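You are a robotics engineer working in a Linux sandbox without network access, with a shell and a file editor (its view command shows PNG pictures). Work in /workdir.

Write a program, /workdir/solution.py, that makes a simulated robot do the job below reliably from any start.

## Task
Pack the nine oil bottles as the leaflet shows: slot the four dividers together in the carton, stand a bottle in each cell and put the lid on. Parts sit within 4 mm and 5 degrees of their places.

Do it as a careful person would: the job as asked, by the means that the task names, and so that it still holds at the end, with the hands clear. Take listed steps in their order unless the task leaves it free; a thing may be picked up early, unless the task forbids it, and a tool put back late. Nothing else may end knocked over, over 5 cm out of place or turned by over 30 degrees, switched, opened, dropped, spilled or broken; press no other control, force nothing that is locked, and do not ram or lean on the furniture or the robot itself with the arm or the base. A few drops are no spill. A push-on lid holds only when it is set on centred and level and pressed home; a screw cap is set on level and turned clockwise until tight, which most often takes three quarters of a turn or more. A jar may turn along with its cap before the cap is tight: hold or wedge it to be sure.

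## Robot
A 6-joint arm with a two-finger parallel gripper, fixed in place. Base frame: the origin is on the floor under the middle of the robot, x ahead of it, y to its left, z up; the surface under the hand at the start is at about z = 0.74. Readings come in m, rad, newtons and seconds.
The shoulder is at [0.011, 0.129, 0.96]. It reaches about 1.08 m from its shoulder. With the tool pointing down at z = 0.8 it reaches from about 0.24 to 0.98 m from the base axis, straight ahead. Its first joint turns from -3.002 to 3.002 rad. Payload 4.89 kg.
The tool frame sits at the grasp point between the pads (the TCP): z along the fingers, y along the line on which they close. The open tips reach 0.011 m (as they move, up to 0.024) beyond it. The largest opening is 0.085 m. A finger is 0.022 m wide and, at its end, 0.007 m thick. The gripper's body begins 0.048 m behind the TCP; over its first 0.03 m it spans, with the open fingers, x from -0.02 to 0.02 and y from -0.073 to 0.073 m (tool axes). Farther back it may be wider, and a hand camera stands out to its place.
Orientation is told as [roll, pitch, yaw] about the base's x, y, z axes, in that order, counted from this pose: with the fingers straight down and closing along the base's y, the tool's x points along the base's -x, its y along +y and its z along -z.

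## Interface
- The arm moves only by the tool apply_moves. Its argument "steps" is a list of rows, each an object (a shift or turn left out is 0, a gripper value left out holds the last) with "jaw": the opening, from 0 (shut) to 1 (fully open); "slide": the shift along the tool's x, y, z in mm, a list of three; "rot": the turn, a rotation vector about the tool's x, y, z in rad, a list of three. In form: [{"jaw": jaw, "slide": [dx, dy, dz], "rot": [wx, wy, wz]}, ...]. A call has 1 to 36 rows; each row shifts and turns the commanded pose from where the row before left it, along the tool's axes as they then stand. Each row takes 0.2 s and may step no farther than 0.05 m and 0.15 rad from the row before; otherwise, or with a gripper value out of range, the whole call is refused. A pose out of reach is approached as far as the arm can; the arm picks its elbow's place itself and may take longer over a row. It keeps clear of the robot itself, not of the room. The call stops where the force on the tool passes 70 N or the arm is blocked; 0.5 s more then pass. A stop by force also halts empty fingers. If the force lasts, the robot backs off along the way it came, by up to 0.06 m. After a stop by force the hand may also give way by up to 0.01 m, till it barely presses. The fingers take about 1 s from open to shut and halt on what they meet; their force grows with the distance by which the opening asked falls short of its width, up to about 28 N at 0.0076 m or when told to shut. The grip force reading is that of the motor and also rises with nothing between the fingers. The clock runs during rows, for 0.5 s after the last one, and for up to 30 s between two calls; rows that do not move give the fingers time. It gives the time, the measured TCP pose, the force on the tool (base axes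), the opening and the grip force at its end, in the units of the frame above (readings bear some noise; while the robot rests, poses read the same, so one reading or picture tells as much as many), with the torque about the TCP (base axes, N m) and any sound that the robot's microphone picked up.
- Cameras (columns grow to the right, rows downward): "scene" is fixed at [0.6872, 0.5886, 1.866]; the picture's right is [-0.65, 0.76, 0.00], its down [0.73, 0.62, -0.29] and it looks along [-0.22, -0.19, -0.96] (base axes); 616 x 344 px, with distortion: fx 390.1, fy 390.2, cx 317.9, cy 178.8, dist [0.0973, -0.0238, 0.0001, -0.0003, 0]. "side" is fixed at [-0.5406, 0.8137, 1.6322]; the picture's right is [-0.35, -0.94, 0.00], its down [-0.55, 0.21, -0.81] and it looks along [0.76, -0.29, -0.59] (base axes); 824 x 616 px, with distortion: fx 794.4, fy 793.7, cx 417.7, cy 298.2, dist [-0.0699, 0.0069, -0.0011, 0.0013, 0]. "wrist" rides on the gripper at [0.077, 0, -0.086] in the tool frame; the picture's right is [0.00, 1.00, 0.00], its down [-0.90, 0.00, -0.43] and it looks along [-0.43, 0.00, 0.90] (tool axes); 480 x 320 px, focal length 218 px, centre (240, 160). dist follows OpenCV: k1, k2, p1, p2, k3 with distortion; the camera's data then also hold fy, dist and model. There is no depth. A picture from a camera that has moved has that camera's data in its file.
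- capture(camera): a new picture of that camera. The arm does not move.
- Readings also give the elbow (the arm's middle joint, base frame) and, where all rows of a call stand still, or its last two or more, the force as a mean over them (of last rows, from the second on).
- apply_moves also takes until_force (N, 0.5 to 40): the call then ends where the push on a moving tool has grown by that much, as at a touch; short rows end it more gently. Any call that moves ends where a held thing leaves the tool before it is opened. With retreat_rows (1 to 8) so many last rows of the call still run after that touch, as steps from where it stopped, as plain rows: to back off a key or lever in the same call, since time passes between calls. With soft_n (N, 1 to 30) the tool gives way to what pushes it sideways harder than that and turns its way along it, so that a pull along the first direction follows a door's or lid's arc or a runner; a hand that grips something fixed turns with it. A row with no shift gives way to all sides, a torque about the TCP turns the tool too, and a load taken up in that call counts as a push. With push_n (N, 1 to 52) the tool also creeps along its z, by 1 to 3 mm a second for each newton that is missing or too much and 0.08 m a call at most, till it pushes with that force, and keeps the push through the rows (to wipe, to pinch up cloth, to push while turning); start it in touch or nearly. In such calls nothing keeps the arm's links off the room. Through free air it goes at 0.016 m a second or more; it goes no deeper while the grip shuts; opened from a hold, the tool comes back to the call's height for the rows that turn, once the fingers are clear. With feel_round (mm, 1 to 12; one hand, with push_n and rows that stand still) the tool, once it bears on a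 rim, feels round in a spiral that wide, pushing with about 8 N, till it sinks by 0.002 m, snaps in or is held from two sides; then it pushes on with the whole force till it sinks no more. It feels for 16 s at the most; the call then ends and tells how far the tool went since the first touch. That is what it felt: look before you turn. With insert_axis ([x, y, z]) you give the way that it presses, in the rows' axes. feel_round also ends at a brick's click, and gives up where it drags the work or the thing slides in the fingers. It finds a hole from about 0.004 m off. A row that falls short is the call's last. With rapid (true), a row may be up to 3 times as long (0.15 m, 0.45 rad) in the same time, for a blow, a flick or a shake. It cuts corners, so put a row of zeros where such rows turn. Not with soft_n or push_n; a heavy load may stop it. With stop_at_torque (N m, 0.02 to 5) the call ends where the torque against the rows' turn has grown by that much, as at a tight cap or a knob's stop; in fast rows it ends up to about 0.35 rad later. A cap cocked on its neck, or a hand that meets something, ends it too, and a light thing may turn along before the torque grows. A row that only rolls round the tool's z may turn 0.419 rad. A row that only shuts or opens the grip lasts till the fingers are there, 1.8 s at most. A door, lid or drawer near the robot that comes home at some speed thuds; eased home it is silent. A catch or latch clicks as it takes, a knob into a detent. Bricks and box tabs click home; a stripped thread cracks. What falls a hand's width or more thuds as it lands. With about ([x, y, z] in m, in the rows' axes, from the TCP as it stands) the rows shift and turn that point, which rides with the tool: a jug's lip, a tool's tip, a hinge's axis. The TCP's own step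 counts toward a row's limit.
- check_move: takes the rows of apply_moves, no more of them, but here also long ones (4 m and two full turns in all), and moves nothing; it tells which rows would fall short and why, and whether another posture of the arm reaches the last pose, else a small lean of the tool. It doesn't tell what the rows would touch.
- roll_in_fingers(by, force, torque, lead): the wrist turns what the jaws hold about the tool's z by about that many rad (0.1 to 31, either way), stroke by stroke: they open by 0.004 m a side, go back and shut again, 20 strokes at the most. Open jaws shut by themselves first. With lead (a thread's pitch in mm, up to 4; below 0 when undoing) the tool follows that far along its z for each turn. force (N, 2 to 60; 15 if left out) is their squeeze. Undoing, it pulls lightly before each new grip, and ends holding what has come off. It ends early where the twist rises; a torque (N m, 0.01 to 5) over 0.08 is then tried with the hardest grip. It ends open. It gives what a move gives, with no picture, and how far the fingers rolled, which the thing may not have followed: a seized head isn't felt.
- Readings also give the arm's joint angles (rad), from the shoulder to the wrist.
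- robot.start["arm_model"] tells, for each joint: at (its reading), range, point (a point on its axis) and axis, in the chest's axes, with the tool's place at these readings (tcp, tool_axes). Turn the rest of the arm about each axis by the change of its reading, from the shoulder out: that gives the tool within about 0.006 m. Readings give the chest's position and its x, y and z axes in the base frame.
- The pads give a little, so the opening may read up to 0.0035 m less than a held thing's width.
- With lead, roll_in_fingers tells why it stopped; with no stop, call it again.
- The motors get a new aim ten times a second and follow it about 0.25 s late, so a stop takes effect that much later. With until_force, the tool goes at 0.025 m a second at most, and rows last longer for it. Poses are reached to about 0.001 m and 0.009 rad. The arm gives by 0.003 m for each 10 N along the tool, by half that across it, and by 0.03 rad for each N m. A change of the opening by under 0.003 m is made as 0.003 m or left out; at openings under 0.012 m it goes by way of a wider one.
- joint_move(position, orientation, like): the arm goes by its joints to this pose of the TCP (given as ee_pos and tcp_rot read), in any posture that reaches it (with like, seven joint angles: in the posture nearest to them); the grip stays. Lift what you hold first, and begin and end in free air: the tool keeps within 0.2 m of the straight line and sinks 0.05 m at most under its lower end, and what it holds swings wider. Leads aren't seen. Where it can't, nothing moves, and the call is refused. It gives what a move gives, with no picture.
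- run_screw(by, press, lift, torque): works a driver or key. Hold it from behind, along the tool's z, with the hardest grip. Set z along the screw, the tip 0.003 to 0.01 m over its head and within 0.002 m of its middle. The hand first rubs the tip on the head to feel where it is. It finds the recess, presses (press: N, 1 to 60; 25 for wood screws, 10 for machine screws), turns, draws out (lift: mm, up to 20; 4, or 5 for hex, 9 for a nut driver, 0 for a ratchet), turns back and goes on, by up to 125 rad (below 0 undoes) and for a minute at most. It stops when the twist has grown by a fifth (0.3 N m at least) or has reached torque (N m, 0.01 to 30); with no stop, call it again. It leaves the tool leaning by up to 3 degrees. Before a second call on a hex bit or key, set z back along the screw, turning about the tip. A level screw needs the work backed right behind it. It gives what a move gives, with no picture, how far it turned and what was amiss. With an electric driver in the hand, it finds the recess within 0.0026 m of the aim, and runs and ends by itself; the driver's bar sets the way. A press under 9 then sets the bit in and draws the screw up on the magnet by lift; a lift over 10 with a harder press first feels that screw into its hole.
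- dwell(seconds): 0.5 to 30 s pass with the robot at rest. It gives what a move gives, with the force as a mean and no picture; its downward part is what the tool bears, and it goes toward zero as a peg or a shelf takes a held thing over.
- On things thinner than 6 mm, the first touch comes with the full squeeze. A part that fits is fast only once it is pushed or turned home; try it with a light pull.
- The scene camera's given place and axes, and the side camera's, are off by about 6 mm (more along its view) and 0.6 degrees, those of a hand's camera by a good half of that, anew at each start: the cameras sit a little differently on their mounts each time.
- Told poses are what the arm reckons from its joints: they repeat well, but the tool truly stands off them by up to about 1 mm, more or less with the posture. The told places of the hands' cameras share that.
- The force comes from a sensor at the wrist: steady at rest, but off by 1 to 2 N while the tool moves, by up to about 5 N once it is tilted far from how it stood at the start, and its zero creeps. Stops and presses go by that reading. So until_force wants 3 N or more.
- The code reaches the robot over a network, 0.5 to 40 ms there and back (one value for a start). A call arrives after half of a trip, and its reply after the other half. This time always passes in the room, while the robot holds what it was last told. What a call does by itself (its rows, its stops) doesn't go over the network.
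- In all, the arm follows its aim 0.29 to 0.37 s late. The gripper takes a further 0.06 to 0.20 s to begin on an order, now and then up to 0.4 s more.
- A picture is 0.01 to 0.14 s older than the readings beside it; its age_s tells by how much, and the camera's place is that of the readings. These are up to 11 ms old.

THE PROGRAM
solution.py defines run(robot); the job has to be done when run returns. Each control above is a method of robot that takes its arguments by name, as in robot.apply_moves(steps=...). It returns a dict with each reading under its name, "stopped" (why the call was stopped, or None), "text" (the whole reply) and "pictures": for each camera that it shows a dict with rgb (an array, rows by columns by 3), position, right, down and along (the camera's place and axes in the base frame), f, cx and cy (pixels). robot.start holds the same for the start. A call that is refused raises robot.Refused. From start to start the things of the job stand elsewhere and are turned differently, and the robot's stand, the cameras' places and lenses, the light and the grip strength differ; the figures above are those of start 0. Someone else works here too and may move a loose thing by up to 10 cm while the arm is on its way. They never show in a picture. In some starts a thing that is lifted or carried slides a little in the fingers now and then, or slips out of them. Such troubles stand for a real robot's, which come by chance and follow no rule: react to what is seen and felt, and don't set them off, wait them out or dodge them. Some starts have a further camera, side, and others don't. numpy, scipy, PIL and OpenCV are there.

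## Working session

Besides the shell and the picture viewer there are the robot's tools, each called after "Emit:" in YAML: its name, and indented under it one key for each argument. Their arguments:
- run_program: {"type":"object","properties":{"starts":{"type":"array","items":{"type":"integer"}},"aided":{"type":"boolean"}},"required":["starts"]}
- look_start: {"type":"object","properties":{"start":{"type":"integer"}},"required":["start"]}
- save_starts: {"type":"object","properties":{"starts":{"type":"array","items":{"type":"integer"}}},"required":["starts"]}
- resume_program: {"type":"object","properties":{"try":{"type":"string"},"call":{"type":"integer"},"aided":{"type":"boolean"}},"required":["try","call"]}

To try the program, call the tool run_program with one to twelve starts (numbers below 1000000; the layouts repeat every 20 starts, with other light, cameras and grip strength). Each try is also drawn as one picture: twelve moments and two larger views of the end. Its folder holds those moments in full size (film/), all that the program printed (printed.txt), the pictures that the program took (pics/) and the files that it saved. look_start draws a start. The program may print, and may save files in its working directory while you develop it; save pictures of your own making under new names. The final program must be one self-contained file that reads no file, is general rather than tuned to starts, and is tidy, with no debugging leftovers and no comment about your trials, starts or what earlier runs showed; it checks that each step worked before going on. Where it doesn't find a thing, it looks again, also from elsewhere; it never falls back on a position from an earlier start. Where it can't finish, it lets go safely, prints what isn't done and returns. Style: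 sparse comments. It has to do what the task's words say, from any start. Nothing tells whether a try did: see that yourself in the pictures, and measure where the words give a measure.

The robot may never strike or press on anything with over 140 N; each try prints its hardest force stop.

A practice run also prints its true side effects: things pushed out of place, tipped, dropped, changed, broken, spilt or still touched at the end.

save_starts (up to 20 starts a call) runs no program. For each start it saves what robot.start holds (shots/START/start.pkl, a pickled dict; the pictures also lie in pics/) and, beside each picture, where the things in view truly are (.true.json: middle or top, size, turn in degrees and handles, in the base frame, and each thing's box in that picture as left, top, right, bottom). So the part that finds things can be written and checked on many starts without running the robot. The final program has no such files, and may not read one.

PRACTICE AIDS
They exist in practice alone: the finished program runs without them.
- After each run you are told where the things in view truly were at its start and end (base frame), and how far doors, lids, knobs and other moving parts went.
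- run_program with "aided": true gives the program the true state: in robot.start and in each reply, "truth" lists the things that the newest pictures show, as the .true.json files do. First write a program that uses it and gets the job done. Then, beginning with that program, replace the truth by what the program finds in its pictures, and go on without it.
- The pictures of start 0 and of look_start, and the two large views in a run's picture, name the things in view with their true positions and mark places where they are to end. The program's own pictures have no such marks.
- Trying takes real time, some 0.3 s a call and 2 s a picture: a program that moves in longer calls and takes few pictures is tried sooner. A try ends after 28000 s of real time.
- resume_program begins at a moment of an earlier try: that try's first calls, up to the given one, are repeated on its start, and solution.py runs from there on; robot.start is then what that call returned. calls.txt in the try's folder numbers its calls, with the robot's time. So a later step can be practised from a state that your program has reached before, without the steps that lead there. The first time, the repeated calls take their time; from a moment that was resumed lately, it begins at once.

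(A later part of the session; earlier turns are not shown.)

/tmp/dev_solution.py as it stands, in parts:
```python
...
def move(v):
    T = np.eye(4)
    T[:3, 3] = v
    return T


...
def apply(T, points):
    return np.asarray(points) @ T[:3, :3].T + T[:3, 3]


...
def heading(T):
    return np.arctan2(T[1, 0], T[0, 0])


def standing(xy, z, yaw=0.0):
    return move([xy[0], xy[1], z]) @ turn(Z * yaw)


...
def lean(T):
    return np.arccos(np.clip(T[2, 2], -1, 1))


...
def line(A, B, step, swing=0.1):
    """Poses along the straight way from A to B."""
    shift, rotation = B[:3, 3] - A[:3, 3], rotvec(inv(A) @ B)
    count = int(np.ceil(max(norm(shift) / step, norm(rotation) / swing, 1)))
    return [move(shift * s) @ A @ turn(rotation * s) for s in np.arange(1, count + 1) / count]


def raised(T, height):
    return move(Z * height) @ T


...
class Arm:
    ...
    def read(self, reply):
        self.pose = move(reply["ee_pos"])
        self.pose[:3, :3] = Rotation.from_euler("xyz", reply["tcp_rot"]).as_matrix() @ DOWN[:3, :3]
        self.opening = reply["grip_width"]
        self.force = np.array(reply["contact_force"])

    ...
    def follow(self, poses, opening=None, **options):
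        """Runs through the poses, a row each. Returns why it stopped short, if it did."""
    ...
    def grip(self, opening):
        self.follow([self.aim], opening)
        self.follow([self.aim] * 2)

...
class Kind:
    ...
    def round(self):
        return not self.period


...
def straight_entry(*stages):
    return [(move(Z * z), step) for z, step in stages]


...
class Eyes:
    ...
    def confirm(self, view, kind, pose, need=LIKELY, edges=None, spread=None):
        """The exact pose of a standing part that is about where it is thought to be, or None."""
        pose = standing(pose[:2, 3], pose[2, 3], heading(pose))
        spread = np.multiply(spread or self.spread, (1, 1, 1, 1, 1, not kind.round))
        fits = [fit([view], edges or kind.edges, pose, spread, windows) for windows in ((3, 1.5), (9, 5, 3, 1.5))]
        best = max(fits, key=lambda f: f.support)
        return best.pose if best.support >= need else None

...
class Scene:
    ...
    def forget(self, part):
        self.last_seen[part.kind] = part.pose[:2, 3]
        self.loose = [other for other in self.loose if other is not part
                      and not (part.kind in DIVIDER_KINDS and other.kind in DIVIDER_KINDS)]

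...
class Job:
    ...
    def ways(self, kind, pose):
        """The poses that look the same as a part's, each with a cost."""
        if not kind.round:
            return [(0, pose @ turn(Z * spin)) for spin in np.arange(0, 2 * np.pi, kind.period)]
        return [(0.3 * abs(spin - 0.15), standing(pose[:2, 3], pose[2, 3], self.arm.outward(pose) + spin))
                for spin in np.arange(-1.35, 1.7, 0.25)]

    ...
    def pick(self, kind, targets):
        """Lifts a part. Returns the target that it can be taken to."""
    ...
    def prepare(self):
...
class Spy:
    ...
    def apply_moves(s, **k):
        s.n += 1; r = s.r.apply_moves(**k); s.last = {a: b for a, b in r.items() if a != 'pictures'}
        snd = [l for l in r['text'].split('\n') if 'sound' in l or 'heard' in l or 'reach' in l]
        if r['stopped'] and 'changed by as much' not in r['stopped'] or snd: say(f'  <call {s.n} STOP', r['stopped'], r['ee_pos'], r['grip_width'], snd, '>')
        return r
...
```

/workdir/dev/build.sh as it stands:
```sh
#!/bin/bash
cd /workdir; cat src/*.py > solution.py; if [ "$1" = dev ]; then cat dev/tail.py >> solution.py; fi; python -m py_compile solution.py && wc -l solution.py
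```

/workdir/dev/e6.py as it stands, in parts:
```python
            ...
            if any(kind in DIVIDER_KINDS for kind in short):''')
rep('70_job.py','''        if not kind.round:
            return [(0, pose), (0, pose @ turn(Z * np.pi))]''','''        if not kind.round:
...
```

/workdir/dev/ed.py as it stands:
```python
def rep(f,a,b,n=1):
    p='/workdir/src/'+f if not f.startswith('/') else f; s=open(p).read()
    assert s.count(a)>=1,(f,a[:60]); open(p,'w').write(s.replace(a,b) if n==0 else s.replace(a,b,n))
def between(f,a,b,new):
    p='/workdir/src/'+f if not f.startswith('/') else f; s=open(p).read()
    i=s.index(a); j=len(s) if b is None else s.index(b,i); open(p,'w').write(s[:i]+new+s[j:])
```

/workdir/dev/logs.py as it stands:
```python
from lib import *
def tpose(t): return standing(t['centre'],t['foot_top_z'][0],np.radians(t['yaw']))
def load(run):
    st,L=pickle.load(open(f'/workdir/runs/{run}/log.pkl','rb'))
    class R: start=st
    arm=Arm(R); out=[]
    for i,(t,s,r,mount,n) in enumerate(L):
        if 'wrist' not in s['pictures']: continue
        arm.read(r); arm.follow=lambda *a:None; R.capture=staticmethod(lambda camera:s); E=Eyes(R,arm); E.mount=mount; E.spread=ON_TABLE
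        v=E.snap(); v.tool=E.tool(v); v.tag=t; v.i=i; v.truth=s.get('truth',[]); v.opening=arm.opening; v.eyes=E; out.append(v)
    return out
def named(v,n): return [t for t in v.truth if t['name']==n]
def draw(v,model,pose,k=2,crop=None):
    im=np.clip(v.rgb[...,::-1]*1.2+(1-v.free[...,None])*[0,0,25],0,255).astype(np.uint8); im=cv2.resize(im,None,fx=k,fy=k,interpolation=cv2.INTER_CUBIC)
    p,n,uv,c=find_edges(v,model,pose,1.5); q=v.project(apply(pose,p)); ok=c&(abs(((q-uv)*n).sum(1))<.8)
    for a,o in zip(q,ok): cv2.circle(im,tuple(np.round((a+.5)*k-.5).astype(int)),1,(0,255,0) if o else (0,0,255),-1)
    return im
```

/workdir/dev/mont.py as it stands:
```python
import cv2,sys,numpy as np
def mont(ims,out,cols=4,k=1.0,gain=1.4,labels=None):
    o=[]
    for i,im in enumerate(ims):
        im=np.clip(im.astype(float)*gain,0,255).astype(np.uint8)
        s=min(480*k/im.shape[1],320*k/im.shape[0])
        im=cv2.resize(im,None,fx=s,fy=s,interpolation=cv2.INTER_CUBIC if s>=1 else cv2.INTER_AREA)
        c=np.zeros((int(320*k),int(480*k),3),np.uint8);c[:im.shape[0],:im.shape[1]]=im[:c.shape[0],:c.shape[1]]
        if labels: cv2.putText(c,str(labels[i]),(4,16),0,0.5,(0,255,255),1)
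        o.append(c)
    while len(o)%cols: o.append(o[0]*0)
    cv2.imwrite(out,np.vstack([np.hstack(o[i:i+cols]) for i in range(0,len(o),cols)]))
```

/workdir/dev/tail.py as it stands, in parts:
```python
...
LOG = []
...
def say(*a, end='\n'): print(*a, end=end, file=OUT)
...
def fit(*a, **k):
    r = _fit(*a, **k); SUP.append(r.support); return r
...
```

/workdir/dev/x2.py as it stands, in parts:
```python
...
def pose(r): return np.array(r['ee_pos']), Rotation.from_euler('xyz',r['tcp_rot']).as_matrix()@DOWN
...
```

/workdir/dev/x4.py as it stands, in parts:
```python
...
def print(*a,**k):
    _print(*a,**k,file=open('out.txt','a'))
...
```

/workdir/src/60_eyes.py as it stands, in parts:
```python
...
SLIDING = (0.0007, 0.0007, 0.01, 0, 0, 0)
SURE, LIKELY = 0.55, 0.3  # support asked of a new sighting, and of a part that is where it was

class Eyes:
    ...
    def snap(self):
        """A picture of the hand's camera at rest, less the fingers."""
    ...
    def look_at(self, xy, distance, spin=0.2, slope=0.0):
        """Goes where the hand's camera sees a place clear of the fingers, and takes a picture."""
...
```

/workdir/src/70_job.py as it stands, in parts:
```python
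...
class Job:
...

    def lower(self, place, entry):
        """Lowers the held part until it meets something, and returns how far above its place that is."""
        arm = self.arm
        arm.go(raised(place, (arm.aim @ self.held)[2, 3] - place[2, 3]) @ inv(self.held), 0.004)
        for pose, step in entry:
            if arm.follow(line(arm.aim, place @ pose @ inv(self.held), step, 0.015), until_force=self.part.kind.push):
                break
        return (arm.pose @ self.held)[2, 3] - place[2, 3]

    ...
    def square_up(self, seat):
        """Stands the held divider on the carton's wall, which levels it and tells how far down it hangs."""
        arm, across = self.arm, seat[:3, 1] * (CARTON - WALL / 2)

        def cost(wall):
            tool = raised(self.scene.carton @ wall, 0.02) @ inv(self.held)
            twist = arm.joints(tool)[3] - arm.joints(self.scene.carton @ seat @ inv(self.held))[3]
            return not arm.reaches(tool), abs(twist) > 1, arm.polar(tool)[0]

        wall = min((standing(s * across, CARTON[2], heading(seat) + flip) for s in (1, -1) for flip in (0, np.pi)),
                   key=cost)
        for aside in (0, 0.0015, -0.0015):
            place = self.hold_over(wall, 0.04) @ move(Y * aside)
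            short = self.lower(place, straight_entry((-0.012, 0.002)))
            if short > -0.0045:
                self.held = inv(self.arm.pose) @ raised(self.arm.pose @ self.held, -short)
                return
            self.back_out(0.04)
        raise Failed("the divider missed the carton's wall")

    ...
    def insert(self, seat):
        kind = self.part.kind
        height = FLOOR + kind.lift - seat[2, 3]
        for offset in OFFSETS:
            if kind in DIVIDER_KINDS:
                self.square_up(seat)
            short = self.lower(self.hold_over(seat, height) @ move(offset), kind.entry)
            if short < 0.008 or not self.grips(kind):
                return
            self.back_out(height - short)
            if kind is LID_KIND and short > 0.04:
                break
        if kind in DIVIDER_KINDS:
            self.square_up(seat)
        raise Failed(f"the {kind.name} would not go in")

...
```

Emit:
resume_program:
  try: "021_start77"
  call: 49

```text
start 77: the program ran to its end; ended at 119 s after 10 calls; force stops 0; side effects: oil long0 is still touched; picture: runs/022_start77/film.png
truly, at the start (base frame, m): bottle carton middle [0.679, 0.458, 0.776], turned -125.0 degrees; long divider middle [0.809, 0.096, 0.778], turned -45.0 degrees; cross divider middle [0.857, 0.144, 0.778], turned -45.0 degrees; long divider middle [0.833, 0.12, 0.778], turned -45.0 degrees; cross divider middle [0.881, 0.168, 0.778], turned -45.0 degrees; oil bottle middle [0.672, 0.263, 0.794], turned 47.0 degrees; oil bottle middle [0.404, 0.439, 0.794], turned -56.0 degrees; oil bottle middle [0.341, 0.665, 0.794], turned 152.0 degrees; oil bottle middle [0.569, 0.272, 0.794], turned -102.0 degrees; oil bottle middle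 [0.508, 0.365, 0.794], turned -50.0 degrees; oil bottle middle [0.504, 0.491, 0.794], turned 17.0 degrees; oil bottle middle [0.421, 0.701, 0.794], turned -61.0 degrees; oil bottle middle [0.424, 0.576, 0.794], turned 17.0 degrees; oil bottle middle [0.51, 0.74, 0.794], turned -170.0 degrees; carton lid middle [0.97, 0.446, 0.789], turned 136.0 degrees
truly, at the end (base frame, m): bottle carton middle [0.68, 0.459, 0.776], turned -125.0 degrees; long divider middle [0.613, 0.506, 0.843], turned 55.0 degrees; cross divider middle [0.858, 0.145, 0.778], turned -45.0 degrees; long divider middle [0.834, 0.121, 0.778], turned -45.0 degrees; cross divider middle [0.882, 0.169, 0.778], turned -45.0 degrees; oil bottle middle [0.672, 0.263, 0.794], turned 47.0 degrees; oil bottle middle [0.404, 0.439, 0.794], turned -56.0 degrees; oil bottle middle [0.341, 0.665, 0.794], turned 152.0 degrees; oil bottle middle [0.569, 0.272, 0.794], turned -102.0 degrees; oil bottle middle [0.508, 0.365, 0.794], turned -50.0 degrees; oil bottle middle [0.504, 0.491, 0.794], turned 17.0 degrees; oil bottle middle [0.421, 0.701, 0.794], turned -61.0 degrees; oil bottle middle [0.424, 0.576, 0.794], turned 17.0 degrees; oil bottle middle [0.51, 0.74, 0.794], turned -170.0 degrees; carton lid middle [0.97, 0.446, 0.789], turned 136.0 degrees; leaflet middle [0.764, 0.731, 0.873], turned -47.0 degrees
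[0.6116, 0.5057, 0.9072] [0.2, -0.4, -0.1] 0.0029
[0.6112, 0.5061, 0.8694] [0.6, 0.2, 0.7] [-0.02, 0.09, 0.0] None
[0.6114, 0.506, 0.8684] [0.3, 0.0, 0.2] [0.0, 0.06, 0.0] 0.0029 None
[0.6112, 0.506, 0.8676] [0.0, -0.1, -0.2] [-0.01, 0.0, 0.01] 0.0029 None
[0.6112, 0.5061, 0.8665] [0.1, 0.3, -0.3] [-0.05, 0.0, 0.0] 0.0029 None
[0.6111, 0.5061, 0.8658] [-0.1, 0.4, -0.3] [-0.06, -0.01, 0.01] 0.0029 None
[0.611, 0.506, 0.8658] [-1.4, -0.5, 5.0] [-0.24, 0.2, -0.02] 0.0029 None
[0.6122, 0.5059, 0.8652] [-0.2, 0.5, 0.9] [-0.09, -0.01, -0.01] 0.0029 None
[0.6122, 0.5059, 0.865] [-0.7, -0.4, 7.7] [0.13, 0.02, 0.02] 0.0029 None
[0.6119, 0.5061, 0.8645] [-0.4, -0.5, 8.2] [0.08, -0.02, 0.0] 0.0029 None
```

```bash
cd /workdir && cat > solution.py <<'E'
import numpy as np
from scipy.spatial.transform import Rotation
def run(robot):
    r = robot.start
    R = Rotation.from_euler('xyz', r['tcp_rot']).as_matrix() @ np.diag([-1, 1, -1.])
    p0 = np.array(r['ee_pos']); d = R.T @ [0, 0, -1.]; across = R[:, 1]
    def goto(p, n=4):
        nonlocal r
        r = robot.apply_moves(steps=[{'slide': list(R.T @ (p - np.array(r['ee_pos'])) * 1000 / n)}] * n)
    r = robot.apply_moves(steps=[{'slide': list(d * 2)}] * 27, until_force=15); print(r['ee_pos'], r['contact_force'], r['stopped'][:70])
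    for push in (15, 9):
      for off in (0, .5, -.5, 1, -1, 1.5, -1.5, 2, -2, 2.5, -2.5):
        goto(np.array(r['ee_pos']) + [0, 0, .012]); goto(p0 + across * off / 1000 - [0, 0, 0.027])
        r = robot.apply_moves(steps=[{'slide': list(d * 2)}] * 14, until_force=push); print(push, off, np.round((r['ee_pos'] - p0) @ across * 1000, 1), r['ee_pos'][2], r['contact_force'], (r['stopped'] or '')[11:70])
E
```

```text
(no output)
```

Emit:
resume_program:
  try: "021_start77"
  call: 49

```text
start 77: the program ran to its end; ended at 247 s after 67 calls; force stops 2, the hardest at 70 N; side effects: oil long0 is still touched; picture: runs/023_start77/film.png
truly, at the start (base frame, m): bottle carton middle [0.679, 0.458, 0.776], turned -125.0 degrees; long divider middle [0.809, 0.096, 0.778], turned -45.0 degrees; cross divider middle [0.857, 0.144, 0.778], turned -45.0 degrees; long divider middle [0.833, 0.12, 0.778], turned -45.0 degrees; cross divider middle [0.881, 0.168, 0.778], turned -45.0 degrees; oil bottle middle [0.672, 0.263, 0.794], turned 47.0 degrees; oil bottle middle [0.404, 0.439, 0.794], turned -56.0 degrees; oil bottle middle [0.341, 0.665, 0.794], turned 152.0 degrees; oil bottle middle [0.569, 0.272, 0.794], turned -102.0 degrees; oil bottle middle [0.508, 0.365, 0.794], turned -50.0 degrees; oil bottle middle [0.504, 0.491, 0.794], turned 17.0 degrees; oil bottle middle [0.421, 0.701, 0.794], turned -61.0 degrees; oil bottle middle [0.424, 0.576, 0.794], turned 17.0 degrees; oil bottle middle [0.51, 0.74, 0.794], turned -170.0 degrees; carton lid middle [0.97, 0.446, 0.789], turned 136.0 degrees
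truly, at the end (base frame, m): bottle carton middle [0.688, 0.468, 0.776], turned -125.0 degrees; long divider middle [0.614, 0.504, 0.844], turned 55.0 degrees; cross divider middle [0.858, 0.145, 0.778], turned -45.0 degrees; long divider middle [0.834, 0.121, 0.778], turned -45.0 degrees; cross divider middle [0.882, 0.169, 0.778], turned -45.0 degrees; oil bottle middle [0.672, 0.263, 0.794], turned 47.0 degrees; oil bottle middle [0.404, 0.439, 0.794], turned -56.0 degrees; oil bottle middle [0.341, 0.665, 0.794], turned 152.0 degrees; oil bottle middle [0.569, 0.272, 0.794], turned -102.0 degrees; oil bottle middle [0.508, 0.365, 0.794], turned -50.0 degrees; oil bottle middle [0.504, 0.491, 0.794], turned 17.0 degrees; oil bottle middle [0.421, 0.701, 0.794], turned -61.0 degrees; oil bottle middle [0.424, 0.576, 0.794], turned 17.0 degrees; oil bottle middle [0.51, 0.74, 0.794], turned -170.0 degrees; carton lid middle [0.97, 0.446, 0.789], turned 136.0 degrees; leaflet middle [0.764, 0.731, 0.873], turned -47.0 degrees
[0.6113, 0.5063, 0.8652] [0.3, 0.2, 2.5] stopped in row 26: the force on the tool passed its limit at 70 N (the
15 0 0.6 0.8653 [-0.2, -0.8, 2.7] row 12: the force on the tool changed by as much as was ask
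15 0.5 0.3 0.8649 [0.4, 0.8, 1.1] row 12: the force on the tool changed by as much as was ask
15 -0.5 -1.3 0.8651 [-0.5, -0.2, 2.0] row 13: the force on the tool changed by as much as was ask
15 1 0.5 0.8645 [0.6, 0.1, 2.5] row 13: the force on the tool changed by as much as was ask
15 -1 -1.2 0.8649 [-0.2, -0.2, 2.4] row 14: the force on the tool changed by as much as was ask
15 1.5 1.3 0.8649 [-1.0, -0.6, 2.7] row 13: the force on the tool changed by as much as was ask
15 -1.5 -1.9 0.8649 [0.1, -0.8, 2.0] row 13: the force on the tool changed by as much as was ask
15 2 1.5 0.8649 [0.4, -0.1, 0.7] row 13: the force on the tool changed by as much as was ask
15 -2 -1.6 0.8649 [-0.4, -0.8, 2.3] row 14: the force on the tool changed by as much as was ask
15 2.5 2.3 0.8646 [-0.7, -0.7, 3.8] row 13: the force on the tool changed by as much as was ask
15 -2.5 -3.4 0.8642 [0.2, -0.3, -0.1] row 13: the force on the tool passed its limit at 70 N (the
9 0 0.1 0.8637 [0.1, 0.2, 0.8] row 13: the force on the tool changed by as much as was ask
9 0.5 0.8 0.8632 [-0.1, 0.2, -0.2] row 13: the force on the tool changed by as much as was ask
9 -0.5 -1.1 0.8611 [-0.3, 0.4, -0.1] row 13: the force on the tool changed by as much as was ask
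9 1 0.6 0.8519 [-0.3, -0.2, -0.1] 
9 -1 -0.7 0.8593 [0.0, -0.3, 1.7] row 14: the force on the tool changed by as much as was ask
9 1.5 1.4 0.8523 [0.1, 0.0, -0.3] 
9 -1.5 -1.4 0.8587 [0.0, -0.1, 1.5] row 14: the force on the tool changed by as much as was ask
9 2 1.6 0.8521 [0.5, 0.0, -0.3] 
9 -2 -1.9 0.8584 [-1.5, -1.5, 3.2] row 14: the force on the tool changed by as much as was ask
9 2.5 1.8 0.8515 [-0.2, 0.0, -0.3] 
9 -2.5 -2.3 0.858 [-0.3, 0.1, 0.1] row 14: the force on the tool changed by as much as was ask
```

```bash
cd /workdir && cat src/*.py > solution.py && cat >> solution.py <<'E'

def run(robot):
    arm = Arm(robot); rng = np.random.default_rng(0)
    carton = standing((0.679, 0.458), 0.74, np.radians(-125))
    held = inv(arm.pose) @ standing((0.612, 0.506), 0.854, np.radians(55))
    for a in (0.6, -0.6, 0.8):
        seat = standing((-(CARTON[0] - 0.06 * np.cos(a)) * np.sign(a), -(CARTON[1] - 0.06 * abs(np.sin(a)))), CARTON[2], np.pi - a)
        out = []
        for i in range(12):
            P = carton @ seat @ move(np.r_[rng.normal(0, 0.001, 2), 0])
            arm.go(raised(P, 0.012 + rng.uniform(0, 0.002)) @ inv(held))
            stop = arm.follow(line(arm.aim, raised(P, -0.012) @ inv(held), 0.002), until_force=15)
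            out.append('%.1f%s' % (((arm.pose @ held)[2, 3] - P[2, 3]) * 1000, '!' if stop and 'limit' in stop else '' if stop else '?'))
            arm.go(raised(arm.aim, 0.012))
        print(a, *out)
E
```

```text
(no output)
```

Emit:
resume_program:
  try: "021_start77"
  call: 49

```text
start 77: the program ran to its end; ended at 289 s after 108 calls; force stops 1, the hardest at 70 N; side effects: oil long0 is still touched; picture: runs/024_start77/film.png
truly, at the start (base frame, m): bottle carton middle [0.679, 0.458, 0.776], turned -125.0 degrees; long divider middle [0.809, 0.096, 0.778], turned -45.0 degrees; cross divider middle [0.857, 0.144, 0.778], turned -45.0 degrees; long divider middle [0.833, 0.12, 0.778], turned -45.0 degrees; cross divider middle [0.881, 0.168, 0.778], turned -45.0 degrees; oil bottle middle [0.672, 0.263, 0.794], turned 47.0 degrees; oil bottle middle [0.404, 0.439, 0.794], turned -56.0 degrees; oil bottle middle [0.341, 0.665, 0.794], turned 152.0 degrees; oil bottle middle [0.569, 0.272, 0.794], turned -102.0 degrees; oil bottle middle [0.508, 0.365, 0.794], turned -50.0 degrees; oil bottle middle [0.504, 0.491, 0.794], turned 17.0 degrees; oil bottle middle [0.421, 0.701, 0.794], turned -61.0 degrees; oil bottle middle [0.424, 0.576, 0.794], turned 17.0 degrees; oil bottle middle [0.51, 0.74, 0.794], turned -170.0 degrees; carton lid middle [0.97, 0.446, 0.789], turned 136.0 degrees
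truly, at the end (base frame, m): bottle carton middle [0.687, 0.469, 0.776], turned -125.0 degrees; long divider middle [0.673, 0.523, 0.855], turned 9.0 degrees; cross divider middle [0.858, 0.145, 0.778], turned -45.0 degrees; long divider middle [0.834, 0.121, 0.778], turned -45.0 degrees; cross divider middle [0.882, 0.169, 0.778], turned -45.0 degrees; oil bottle middle [0.672, 0.263, 0.794], turned 47.0 degrees; oil bottle middle [0.404, 0.439, 0.794], turned -56.0 degrees; oil bottle middle [0.341, 0.665, 0.794], turned 152.0 degrees; oil bottle middle [0.569, 0.272, 0.794], turned -102.0 degrees; oil bottle middle [0.508, 0.365, 0.794], turned -50.0 degrees; oil bottle middle [0.504, 0.491, 0.794], turned 17.0 degrees; oil bottle middle [0.421, 0.701, 0.794], turned -61.0 degrees; oil bottle middle [0.424, 0.576, 0.794], turned 17.0 degrees; oil bottle middle [0.51, 0.74, 0.794], turned -170.0 degrees; carton lid middle [0.97, 0.446, 0.789], turned 136.0 degrees; leaflet middle [0.764, 0.731, 0.873], turned -47.0 degrees
0.6 0.2 -0.2 -0.2 -0.5 -0.2 -0.7! -0.5 -0.4 -0.3 -0.3 -0.5 -0.5
-0.6 0.0 -0.2 -0.7 -1.0 -3.2 -4.6 -6.3 -6.6 -9.1? -10.1? -11.6? -12.0?
0.8 -12.1? -12.0? -12.1? -12.0? -12.0? -10.8? -12.0? -12.0? -12.1? -12.1? -12.1? -12.2?
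```

```bash
cd /workdir && cat src/*.py > solution.py && cat >> solution.py <<'E'

def run(robot):
    arm = Arm(robot); rng = np.random.default_rng(0)
    carton = standing((0.679, 0.458), 0.74, np.radians(-125))
    held = inv(arm.pose) @ standing((0.612, 0.506), 0.854, np.radians(55))
    a = 0.6
    corner = carton @ standing((-(CARTON[0] - 0.05 * np.cos(a)), -(CARTON[1] - 0.05 * np.sin(a))), CARTON[2], np.pi - a)
    table = standing((0.59, 0.63), 0.74, 0.7)
    for name, place, push, step, n in (('corner', corner, 7, 0.002, 30), ('corner', corner, 10, 0.002, 20), ('table', table, 15, 0.002, 25)):
        out = []
        arm.go(standing(place[:2, 3], 0.84, heading(place)) @ inv(held))
        for i in range(n):
            P = place @ move(np.r_[rng.normal(0, 0.001, 2), 0])
            arm.go(raised(P, 0.008 + rng.uniform(0, 0.002)) @ inv(held))
            stop = arm.follow(line(arm.aim, raised(P, -0.014) @ inv(held), step), until_force=push)
            out.append('%.1f%s' % (((arm.pose @ held)[2, 3] - P[2, 3]) * 1000, '!' if stop and 'limit' in stop else '' if stop else '?'))
            arm.go(raised(arm.aim, 0.008))
        print(name, push, *out)
E
```

```text
(no output)
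```

Emit:
resume_program:
  try: "021_start77"
  call: 49

```text
start 77: the program ran to its end; ended at 441 s after 228 calls; force stops 0; side effects: oil long0 is still touched; picture: runs/025_start77/film.png
truly, at the start (base frame, m): bottle carton middle [0.679, 0.458, 0.776], turned -125.0 degrees; long divider middle [0.809, 0.096, 0.778], turned -45.0 degrees; cross divider middle [0.857, 0.144, 0.778], turned -45.0 degrees; long divider middle [0.833, 0.12, 0.778], turned -45.0 degrees; cross divider middle [0.881, 0.168, 0.778], turned -45.0 degrees; oil bottle middle [0.672, 0.263, 0.794], turned 47.0 degrees; oil bottle middle [0.404, 0.439, 0.794], turned -56.0 degrees; oil bottle middle [0.341, 0.665, 0.794], turned 152.0 degrees; oil bottle middle [0.569, 0.272, 0.794], turned -102.0 degrees; oil bottle middle [0.508, 0.365, 0.794], turned -50.0 degrees; oil bottle middle [0.504, 0.491, 0.794], turned 17.0 degrees; oil bottle middle [0.421, 0.701, 0.794], turned -61.0 degrees; oil bottle middle [0.424, 0.576, 0.794], turned 17.0 degrees; oil bottle middle [0.51, 0.74, 0.794], turned -170.0 degrees; carton lid middle [0.97, 0.446, 0.789], turned 136.0 degrees
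truly, at the end (base frame, m): bottle carton middle [0.703, 0.485, 0.776], turned -125.0 degrees; long divider middle [0.592, 0.632, 0.776], turned 40.0 degrees; cross divider middle [0.858, 0.145, 0.778], turned -45.0 degrees; long divider middle [0.834, 0.121, 0.778], turned -45.0 degrees; cross divider middle [0.882, 0.169, 0.778], turned -45.0 degrees; oil bottle middle [0.672, 0.263, 0.794], turned 47.0 degrees; oil bottle middle [0.404, 0.439, 0.794], turned -56.0 degrees; oil bottle middle [0.341, 0.665, 0.794], turned 152.0 degrees; oil bottle middle [0.569, 0.272, 0.794], turned -102.0 degrees; oil bottle middle [0.508, 0.365, 0.794], turned -50.0 degrees; oil bottle middle [0.504, 0.491, 0.794], turned 17.0 degrees; oil bottle middle [0.421, 0.701, 0.794], turned -61.0 degrees; oil bottle middle [0.424, 0.576, 0.794], turned 17.0 degrees; oil bottle middle [0.51, 0.74, 0.794], turned -170.0 degrees; carton lid middle [0.97, 0.446, 0.789], turned 136.0 degrees; leaflet middle [0.764, 0.731, 0.873], turned -47.0 degrees
corner 7 0.4 0.0 -0.2 -0.4 -0.3 -0.5 -0.5 -0.2 0.2 0.3 0.1 -0.2 -0.5 -0.4 -0.6 -0.2 -0.5 0.5 -0.2 -0.4 -0.4 -0.2 -0.1 0.0 -0.2 0.0 -0.2 0.1 -0.3 -0.3
corner 10 -0.5 -0.5 -0.2 -0.3 -0.2 -0.3 -0.4 -0.3 -0.2 -0.2 -0.3 -0.3 -0.2 -0.4 -2.7 -1.9 -2.8 -7.1 -10.3? -12.1?
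table 15 -8.3? -9.2? -10.1? -10.0? -10.0? -10.0? -10.2? -10.0? -10.3? -10.3? -10.3? -10.3? -10.5? -10.5? -10.3? -10.4? -10.3? -10.3? -10.2? -10.4? -10.6? -10.6? -10.6? -10.7? -10.4?
```

```bash
cd /workdir && python - <<'E'
import sys; sys.path.insert(0,'dev')
from ed import rep
rep('70_job.py', '''    def lower(self, place, entry):''', '''    def lower(self, place, entry, push):''')
rep('70_job.py', '''step, 0.015), until_force=self.part.kind.push):''', '''step, 0.015), until_force=push):''')
rep('70_job.py', '''straight_entry((-0.012, 0.002)))''', '''straight_entry((-0.012, 0.002)), 9)''')
rep('70_job.py', '''@ move(offset), kind.entry)''', '''@ move(offset), kind.entry, kind.push)''')
E
dev/build.sh dev; for d in runs/01[4-7]_* runs/021_*; do l=$(grep -a '^li13' $d/out.txt | grep -a -E ' c[2-9]\.' | sed 's/li[01]\.[0-9]*\[[^]]*\]//g' | cut -c1-230); [ -n "$l" ] && echo "$(basename $d) $l"; done
```

```text
1441 solution.py
014_start39 li13@77/430 c3.5/30   H0.64[0 0 0] H0.65[ 0 -1  0]t1 dz-0.4 lid0.65 True 
014_start50 li13@82/459 c3.6/33   H0.44[0 1 0] H0.39[1 1 0]t1 dz-0.2 lid0.87 True 
014_start53 li13@76/417 c3.3/22   H0.42[0 1 0] H0.64[ 0 -1 -1]t1 dz-0.8 lid0.76 True 
015_start55 li13@76/423 c3.6/33   H0.51[ 0  1 -1] H0.69[ 0  0 -1] dz-1.2 lid0.78 True 
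015_start57 li13@76/431 c3.5/30   H0.56[ 0  0 -1] H0.60[ 0  1 -1] dz-0.8 lid0.76 True 
015_start59 li13@83/458 c3.5/30  li0.00! c3.5/30 li0.00! survey {'li': 1} c3.6/33   H0.55[ 0  0 -1] H0.42[ 0  0 -1]t1 dz0.3 lid0.88 True 
015_start61 li13@78/435 c3.3/22   H0.31[ 0  0 -1] H0.52[ 0  0 -1]t1 dz-0.2 lid0.96 True 
015_start64 li13@76/428 c3.9/44   H0.16! H0.52[ 0  0 -1]t1 dz-0.8 lid0.89 True 
015_start66 li13@79/445 c3.6/37   H0.54[1 0 1] H0.49[0 0 0]t1 dz-0.7 lid0.73 True 
016_start70 li13@76/429 c3.6/33   H0.91[1 0 0] H0.96[ 0  0 -1]t1 dz-0.2 lid1.00 True 
017_start73 li13@79/433 c3.3/22   H0.77[ 0  0 -1] H0.84[ 0 -1  0] dz-0.7 lid1.00 True 
021_start75 li13@82/453 c3.6/33   H0.57d[ 1 -2 -6]a4[0 1 0]t5 H0.29! dz-0.7 lid1.00 True 
021_start77 li13@76/431 c3.5/30   H0.78[ 1  0 -1] H0.75[ 0  1 -1] dz-0.8 lid0.64 True 
021_start79 li13@77/430 c3.5/30   H0.71[ 0  0 -1] H0.59[ 0 -1 -2]t1 dz-0.6 lid0.64 True 
021_start81 li13@77/432 c3.3/22   H0.74[ 0 -1 -1] H0.47d[1 0 4][ 1 -3  3]t2 dz34.8 H0.36! dz34.3 H0.37! dz33.8 H0.46a4[ 0  0 -1]t4 dz-0.2 lid1.00 True 
021_start84 li13@114/584 c3.9/44   H0.47[ 0  0 -1] H0.68[ 0 -1 -1] dz-1.0 lid1.00 True 
021_start86 li13@76/424 c3.6/37  c3.6/37 li0.00! survey {'li': 1} c3.3/22   H0.79[ 0  0 -2] H0.66[ 0 -1 -2] dz-0.9 lid0.47 True 
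```

```bash
cd /workdir/dev && cat lib.py | head -30 && cat > t24.py <<'E'
from logs import *
ims=[];lab=[]
for run in ('021_start81','021_start75'):
    for v in load(run):
        if v.tag.startswith('li13') and 'hold_over' in v.tag:
            t=named(v,'carton lid')[0]; print(run,v.i,v.tag,{k:t[k] for k in t if k not in('name','box')})
            ims.append(np.clip(v.raw[...,::-1],0,255).astype(np.uint8)); lab.append(f'{run} {v.i}')
mont(ims[:6],'/workdir/v/a.png',3,1,1.3,lab)
E
python t24.py
```

```text
import glob,pickle,json,time,sys,os
sys.path.insert(0,'/workdir/dev')
for _f in sorted(glob.glob('/workdir/src/*.py')): exec(compile(open(_f).read(),_f,'exec'))
from mont import mont
np.set_printoptions(precision=2,suppress=True,linewidth=220)
def truth(s):
    th={}
    for f in glob.glob(f'/workdir/shots/{s}/pics/*.true.json'):
        for t in json.load(open(f))['things']: th[(t['name'],tuple(t['centre']))]=t
    o={}
    for t in th.values(): o.setdefault(t['name'],[]).append(t)
    return o
021_start81 80 li13 hold_over {'centre': [0.723, 0.399, 0.92], 'size': [0.192, 0.178, 0.099], 'yaw': 47.0, 'tilt': 2, 'foot_top_z': [0.866, 0.973]}
021_start81 81 li13 hold_over {'centre': [0.722, 0.399, 0.918], 'size': [0.192, 0.178, 0.099], 'yaw': 47.0, 'tilt': 5, 'foot_top_z': [0.86, 0.976]}
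021_start81 82 li13 hold_over {'centre': [0.722, 0.399, 0.917], 'size': [0.192, 0.178, 0.099], 'yaw': 47.0, 'tilt': 5, 'foot_top_z': [0.86, 0.975]}
021_start81 83 li13 hold_over {'centre': [0.723, 0.398, 0.917], 'size': [0.192, 0.178, 0.099], 'yaw': 47.0, 'tilt': 4, 'foot_top_z': [0.861, 0.974]}
021_start75 85 li13 hold_over {'centre': [0.625, 0.43, 0.918], 'size': [0.192, 0.178, 0.099], 'yaw': -43.0, 'tilt': 1, 'foot_top_z': [0.868, 0.969]}
```

View /workdir/v/a.png

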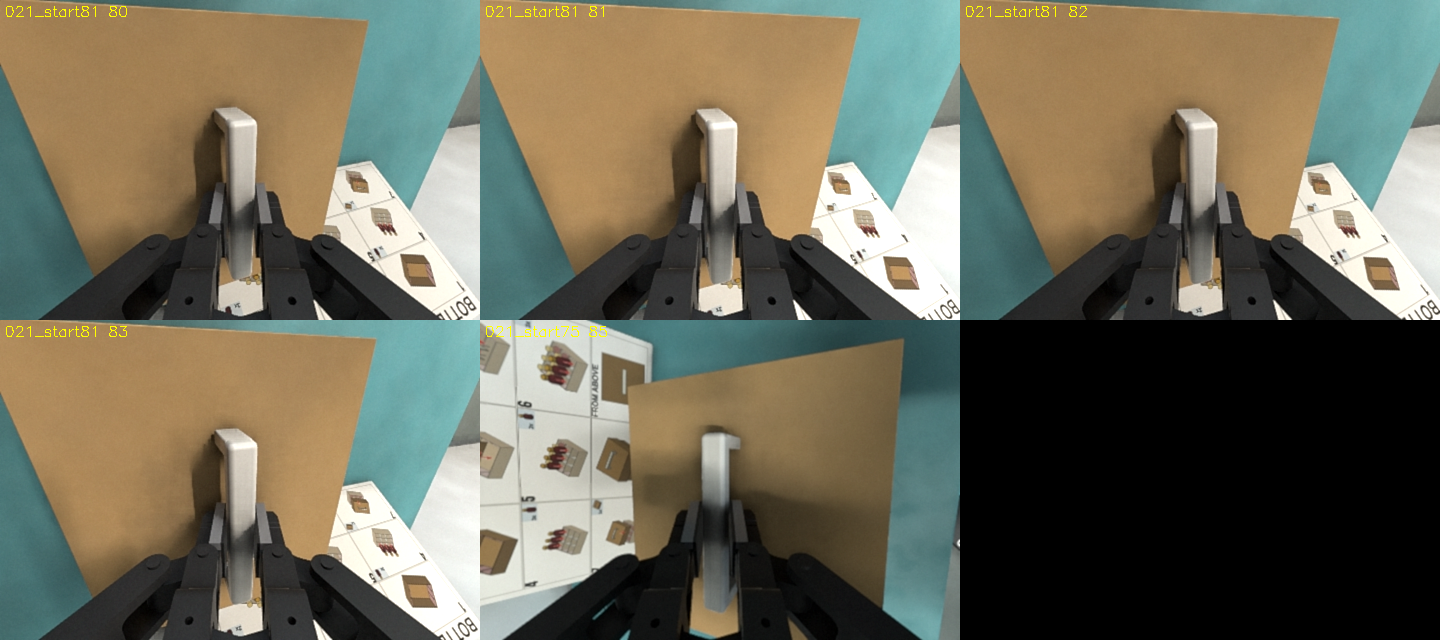

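```bash
cd /workdir/dev && cat > t25.py <<'E'
from logs import *
def new(eyes, view, kind, gripped):
    tool = eyes.tool(view)
    guesses = [tool @ gripped @ move(-Z * slid) for slid in np.arange(0, 0.03, 0.005)]
    tipping = (0.003, 0.003, 0.01, 0.06, 0.06, 0 if kind.round else 0.01)
    out = []
    for spread, windows in ((SLIDING, (6, 3, 1.5)), (tipping, (6, 3, 1.5)), (tipping, (16, 10, 6, 3, 1.5))):
        out.append(max((fit([view], kind.edges, guess, spread, windows, inv(gripped)[:3, 3]) for guess in guesses),
                   key=lambda result: result.support - 8 * abs(result.pose[2, 3] - guesses[0][2, 3])))
    return out
for d in sorted(glob.glob('/workdir/runs/01[4-7]_*')+glob.glob('/workdir/runs/021_*')):
    run=os.path.basename(d); g=None
    for v in load(run):
        if not v.tag.startswith('li13'): continue
        ts=named(v,'carton lid')
        if not ts: continue
        t=ts[0]
        if v.tag.endswith('approach'):
            P=v.eyes.confirm(v,LID_KIND,tpose(t)); 
            if P is not None: g=inv(v.tool)@P
        elif (v.tag.endswith('pick') or 'hold_over' in v.tag) and g is not None and v.opening>.008 and v.opening<.02:
            r=new(v.eyes,v,LID_KIND,g)
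            if t['tilt']>1 or r[0].support<.55 or max(x.support for x in r)-r[0].support>.15:
                print(run[4:],v.i,'t',t['tilt'],*['| %.2f a%.1f %s'%(x.support,np.degrees(lean(x.pose)),np.round((apply(x.pose,[0,0,.0495])-t['centre'])*1000).astype(int)) for x in r])
E
python t25.py
```

```text
start64 78 t 0 | 0.45 a0.0 [ 0  0 -1] | 0.15 a1.7 [ 0 -1  0] | 0.16 a1.7 [ 0 -1  0]
start74 79 t 2 | 0.58 a0.1 [0 0 1] | 0.53 a1.4 [0 0 0] | 0.53 a1.4 [0 0 0]
start75 84 t 5 | 0.29 a0.0 [-1  2 -1] | 0.57 a4.1 [ 0 -1  0] | 0.57 a4.1 [ 0 -1  0]
start75 85 t 1 | 0.21 a4.0 [-2  2 -1] | 0.34 a0.3 [-1 -1 -1] | 0.39 a0.6 [-1 -1 -1]
start81 80 t 2 | 0.76 a0.4 [-1  1  0] | 0.54 a2.2 [ 0  0 -1] | 0.51 a2.2 [ 0  0 -1]
start81 81 t 5 | 0.36 a0.3 [  1  -3 -12] | 0.01 a2.4 [ 0 -1 -5] | 0.63 a3.3 [0 1 0]
start81 82 t 5 | 0.37 a0.3 [  1  -3 -11] | 0.50 a4.6 [ 0  0 -1] | 0.53 a2.9 [-1  0  0]
start81 83 t 4 | 0.37 a0.2 [ 0 -1 -6] | 0.04 a3.5 [ 0  0 -1] | 0.46 a3.9 [ 0  0 -1]
start84 116 t 0 | 0.50 a0.0 [ 0  1 -1] | 0.24 a1.7 [0 0 1] | 0.24 a1.6 [0 0 1]
```

```bash
cd /workdir/dev && sed -i 's/if t\[.tilt.\]>1 or r\[0\].support<.55 or max(x.support for x in r)-r\[0\].support>.15:/ALL.append([t["tilt"]]+[q for x in (r[0],r[2]) for q in (x.support,np.degrees(lean(x.pose)),1000*(apply(x.pose,corners(LID))[:,2].min()-t["foot_top_z"][0]))])\n            if 0:/' t25.py && sed -i '1a ALL=[]' t25.py && cat >> t25.py <<'E'
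A=np.array(ALL); print(len(A))
for lo,hi in ((0,.3),(.3,.45),(.45,.6),(.6,1.1)):
    for name,c in (('slide',1),('tip',4)):
        B=A[(A[:,c]>=lo)&(A[:,c]<hi)]
        if len(B): print(name,lo,hi,len(B),'tilt err rms %.2f max %.2f'%(np.sqrt(((B[:,c+1]-B[:,0])**2).mean()),abs(B[:,c+1]-B[:,0]).max()),'foot err mean %.1f max %.1f'%(B[:,c+2].mean(),abs(B[:,c+2]).max()))
print(np.round(A[A[:,5]>1.1],2))
E
python t25.py
```

```text
85
slide 0 0.3 2 tilt err rms 4.12 max 4.99 foot err mean -0.3 max 8.0
tip 0 0.3 4 tilt err rms 1.20 max 1.70 foot err mean -2.0 max 2.9
slide 0.3 0.45 3 tilt err rms 4.38 max 4.66 foot err mean -2.7 max 4.3
tip 0.3 0.45 27 tilt err rms 0.41 max 0.82 foot err mean -1.2 max 2.4
slide 0.45 0.6 3 tilt err rms 1.07 max 1.86 foot err mean 0.8 max 3.4
tip 0.45 0.6 31 tilt err rms 0.65 max 2.11 foot err mean -0.7 max 2.6
slide 0.6 1.1 77 tilt err rms 0.32 max 1.64 foot err mean -0.9 max 3.8
tip 0.6 1.1 23 tilt err rms 0.53 max 1.68 foot err mean -0.9 max 2.7
[[ 0.    0.45  0.01 -0.76  0.16  1.7  -2.86]
 [ 0.    0.73  0.02  0.22  0.49  1.47 -0.62]
 [ 2.    0.58  0.14  3.42  0.53  1.35  0.1 ]
 [ 5.    0.29  0.01  7.34  0.57  4.1   0.2 ]
 [ 1.    0.68  0.67 -1.38  0.63  1.11 -1.63]
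 [ 2.    0.76  0.36  3.75  0.51  2.25 -0.62]
 [ 5.    0.36  0.34 -4.31  0.63  3.32  2.67]
 [ 5.    0.37  0.34 -3.92  0.53  2.89  2.56]
 [ 4.    0.37  0.23  0.1   0.46  3.93 -0.45]
 [ 0.    0.5   0.01 -0.25  0.24  1.65 -2.11]]
```

```bash
cd /workdir && python - <<'E'
import sys; sys.path.insert(0,'dev')
from ed import rep, between
s=open('src/60_eyes.py').read()
i=s.index("        tipping = (0.003, 0.003, 0.01, 0.06")
s=s[:i]+'''
        def best(spread, windows):
            return max((fit([view], kind.edges, guess, spread, windows, inv(gripped)[:3, 3]) for guess in guesses),
                       key=lambda result: result.support - 8 * abs(result.pose[2, 3] - guesses[0][2, 3]))

        slid = best(SLIDING, (6, 3, 1.5))
        tipped = best(TIPPING + (0,), (6, 3, 1.5)) if kind.round else best(TIPPING + (0.01,), (16, 10, 6, 3, 1.5))
        rolled = not kind.round and tipped.support >= FAIR and lean(inv(slid.pose) @ tipped.pose) > 0.03
        if slid.support >= FAIR and not rolled:
            return inv(tool) @ slid.pose
        return inv(tool) @ tipped.pose if tipped.support >= LIKELY else None
'''
s=s.replace('''SURE, LIKELY = 0.55, 0.3  # support asked of a new sighting, and of a part that is where it was''','''TIPPING = (0.003, 0.003, 0.01, 0.06, 0.06)
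SURE, FAIR, LIKELY = 0.55, 0.45, 0.3  # support asked of a fit; the most of a new sighting''')
open('src/60_eyes.py','w').write(s)
E
cat > dev/tail_drop.py <<'E'

# ---- divider drop test
def work(s):
    rng = np.random.default_rng(int(s.robot.start['pictures']['scene']['position'][0] * 1e6) % 1000)
    s.prepare()
    arm, scene = s.arm, s.scene
    for i in range(10):
        kind = (LONG_KIND, CROSS_KIND)[i % 2]
        step = [x for x in DIVIDER_STEPS if x.kind is kind][0]
        SPY.step = 'drop'; say(f'\ndrop@{len(LOG)}/{SPY.n}', end=' ')
        s.pick(kind, s.ways(kind, scene.carton @ step.pose))
        h = rng.uniform(-0.02, 0.045); arm.go(raised(arm.aim, h))
        arm.grip(0.02); p = s.part; s.part = None; s.eyes.snap(); scene.forget(p)
        ts = [(t['tilt'], t['centre'][2]) for t in SPY.truth if 'divider' in t['name'] and 'stand' not in t['name']]
        say('h %.0f' % (90 + 1000 * h), ts, end=' ')
        if any(t > 6 or abs(z - .778) > .002 for t, z in ts): s.eyes.look_at(p.pose[:2, 3], 0.3); break
Job.work = work
E
dev/build.sh dev && cat dev/tail_drop.py >> solution.py
```

```text
1446 solution.py
```

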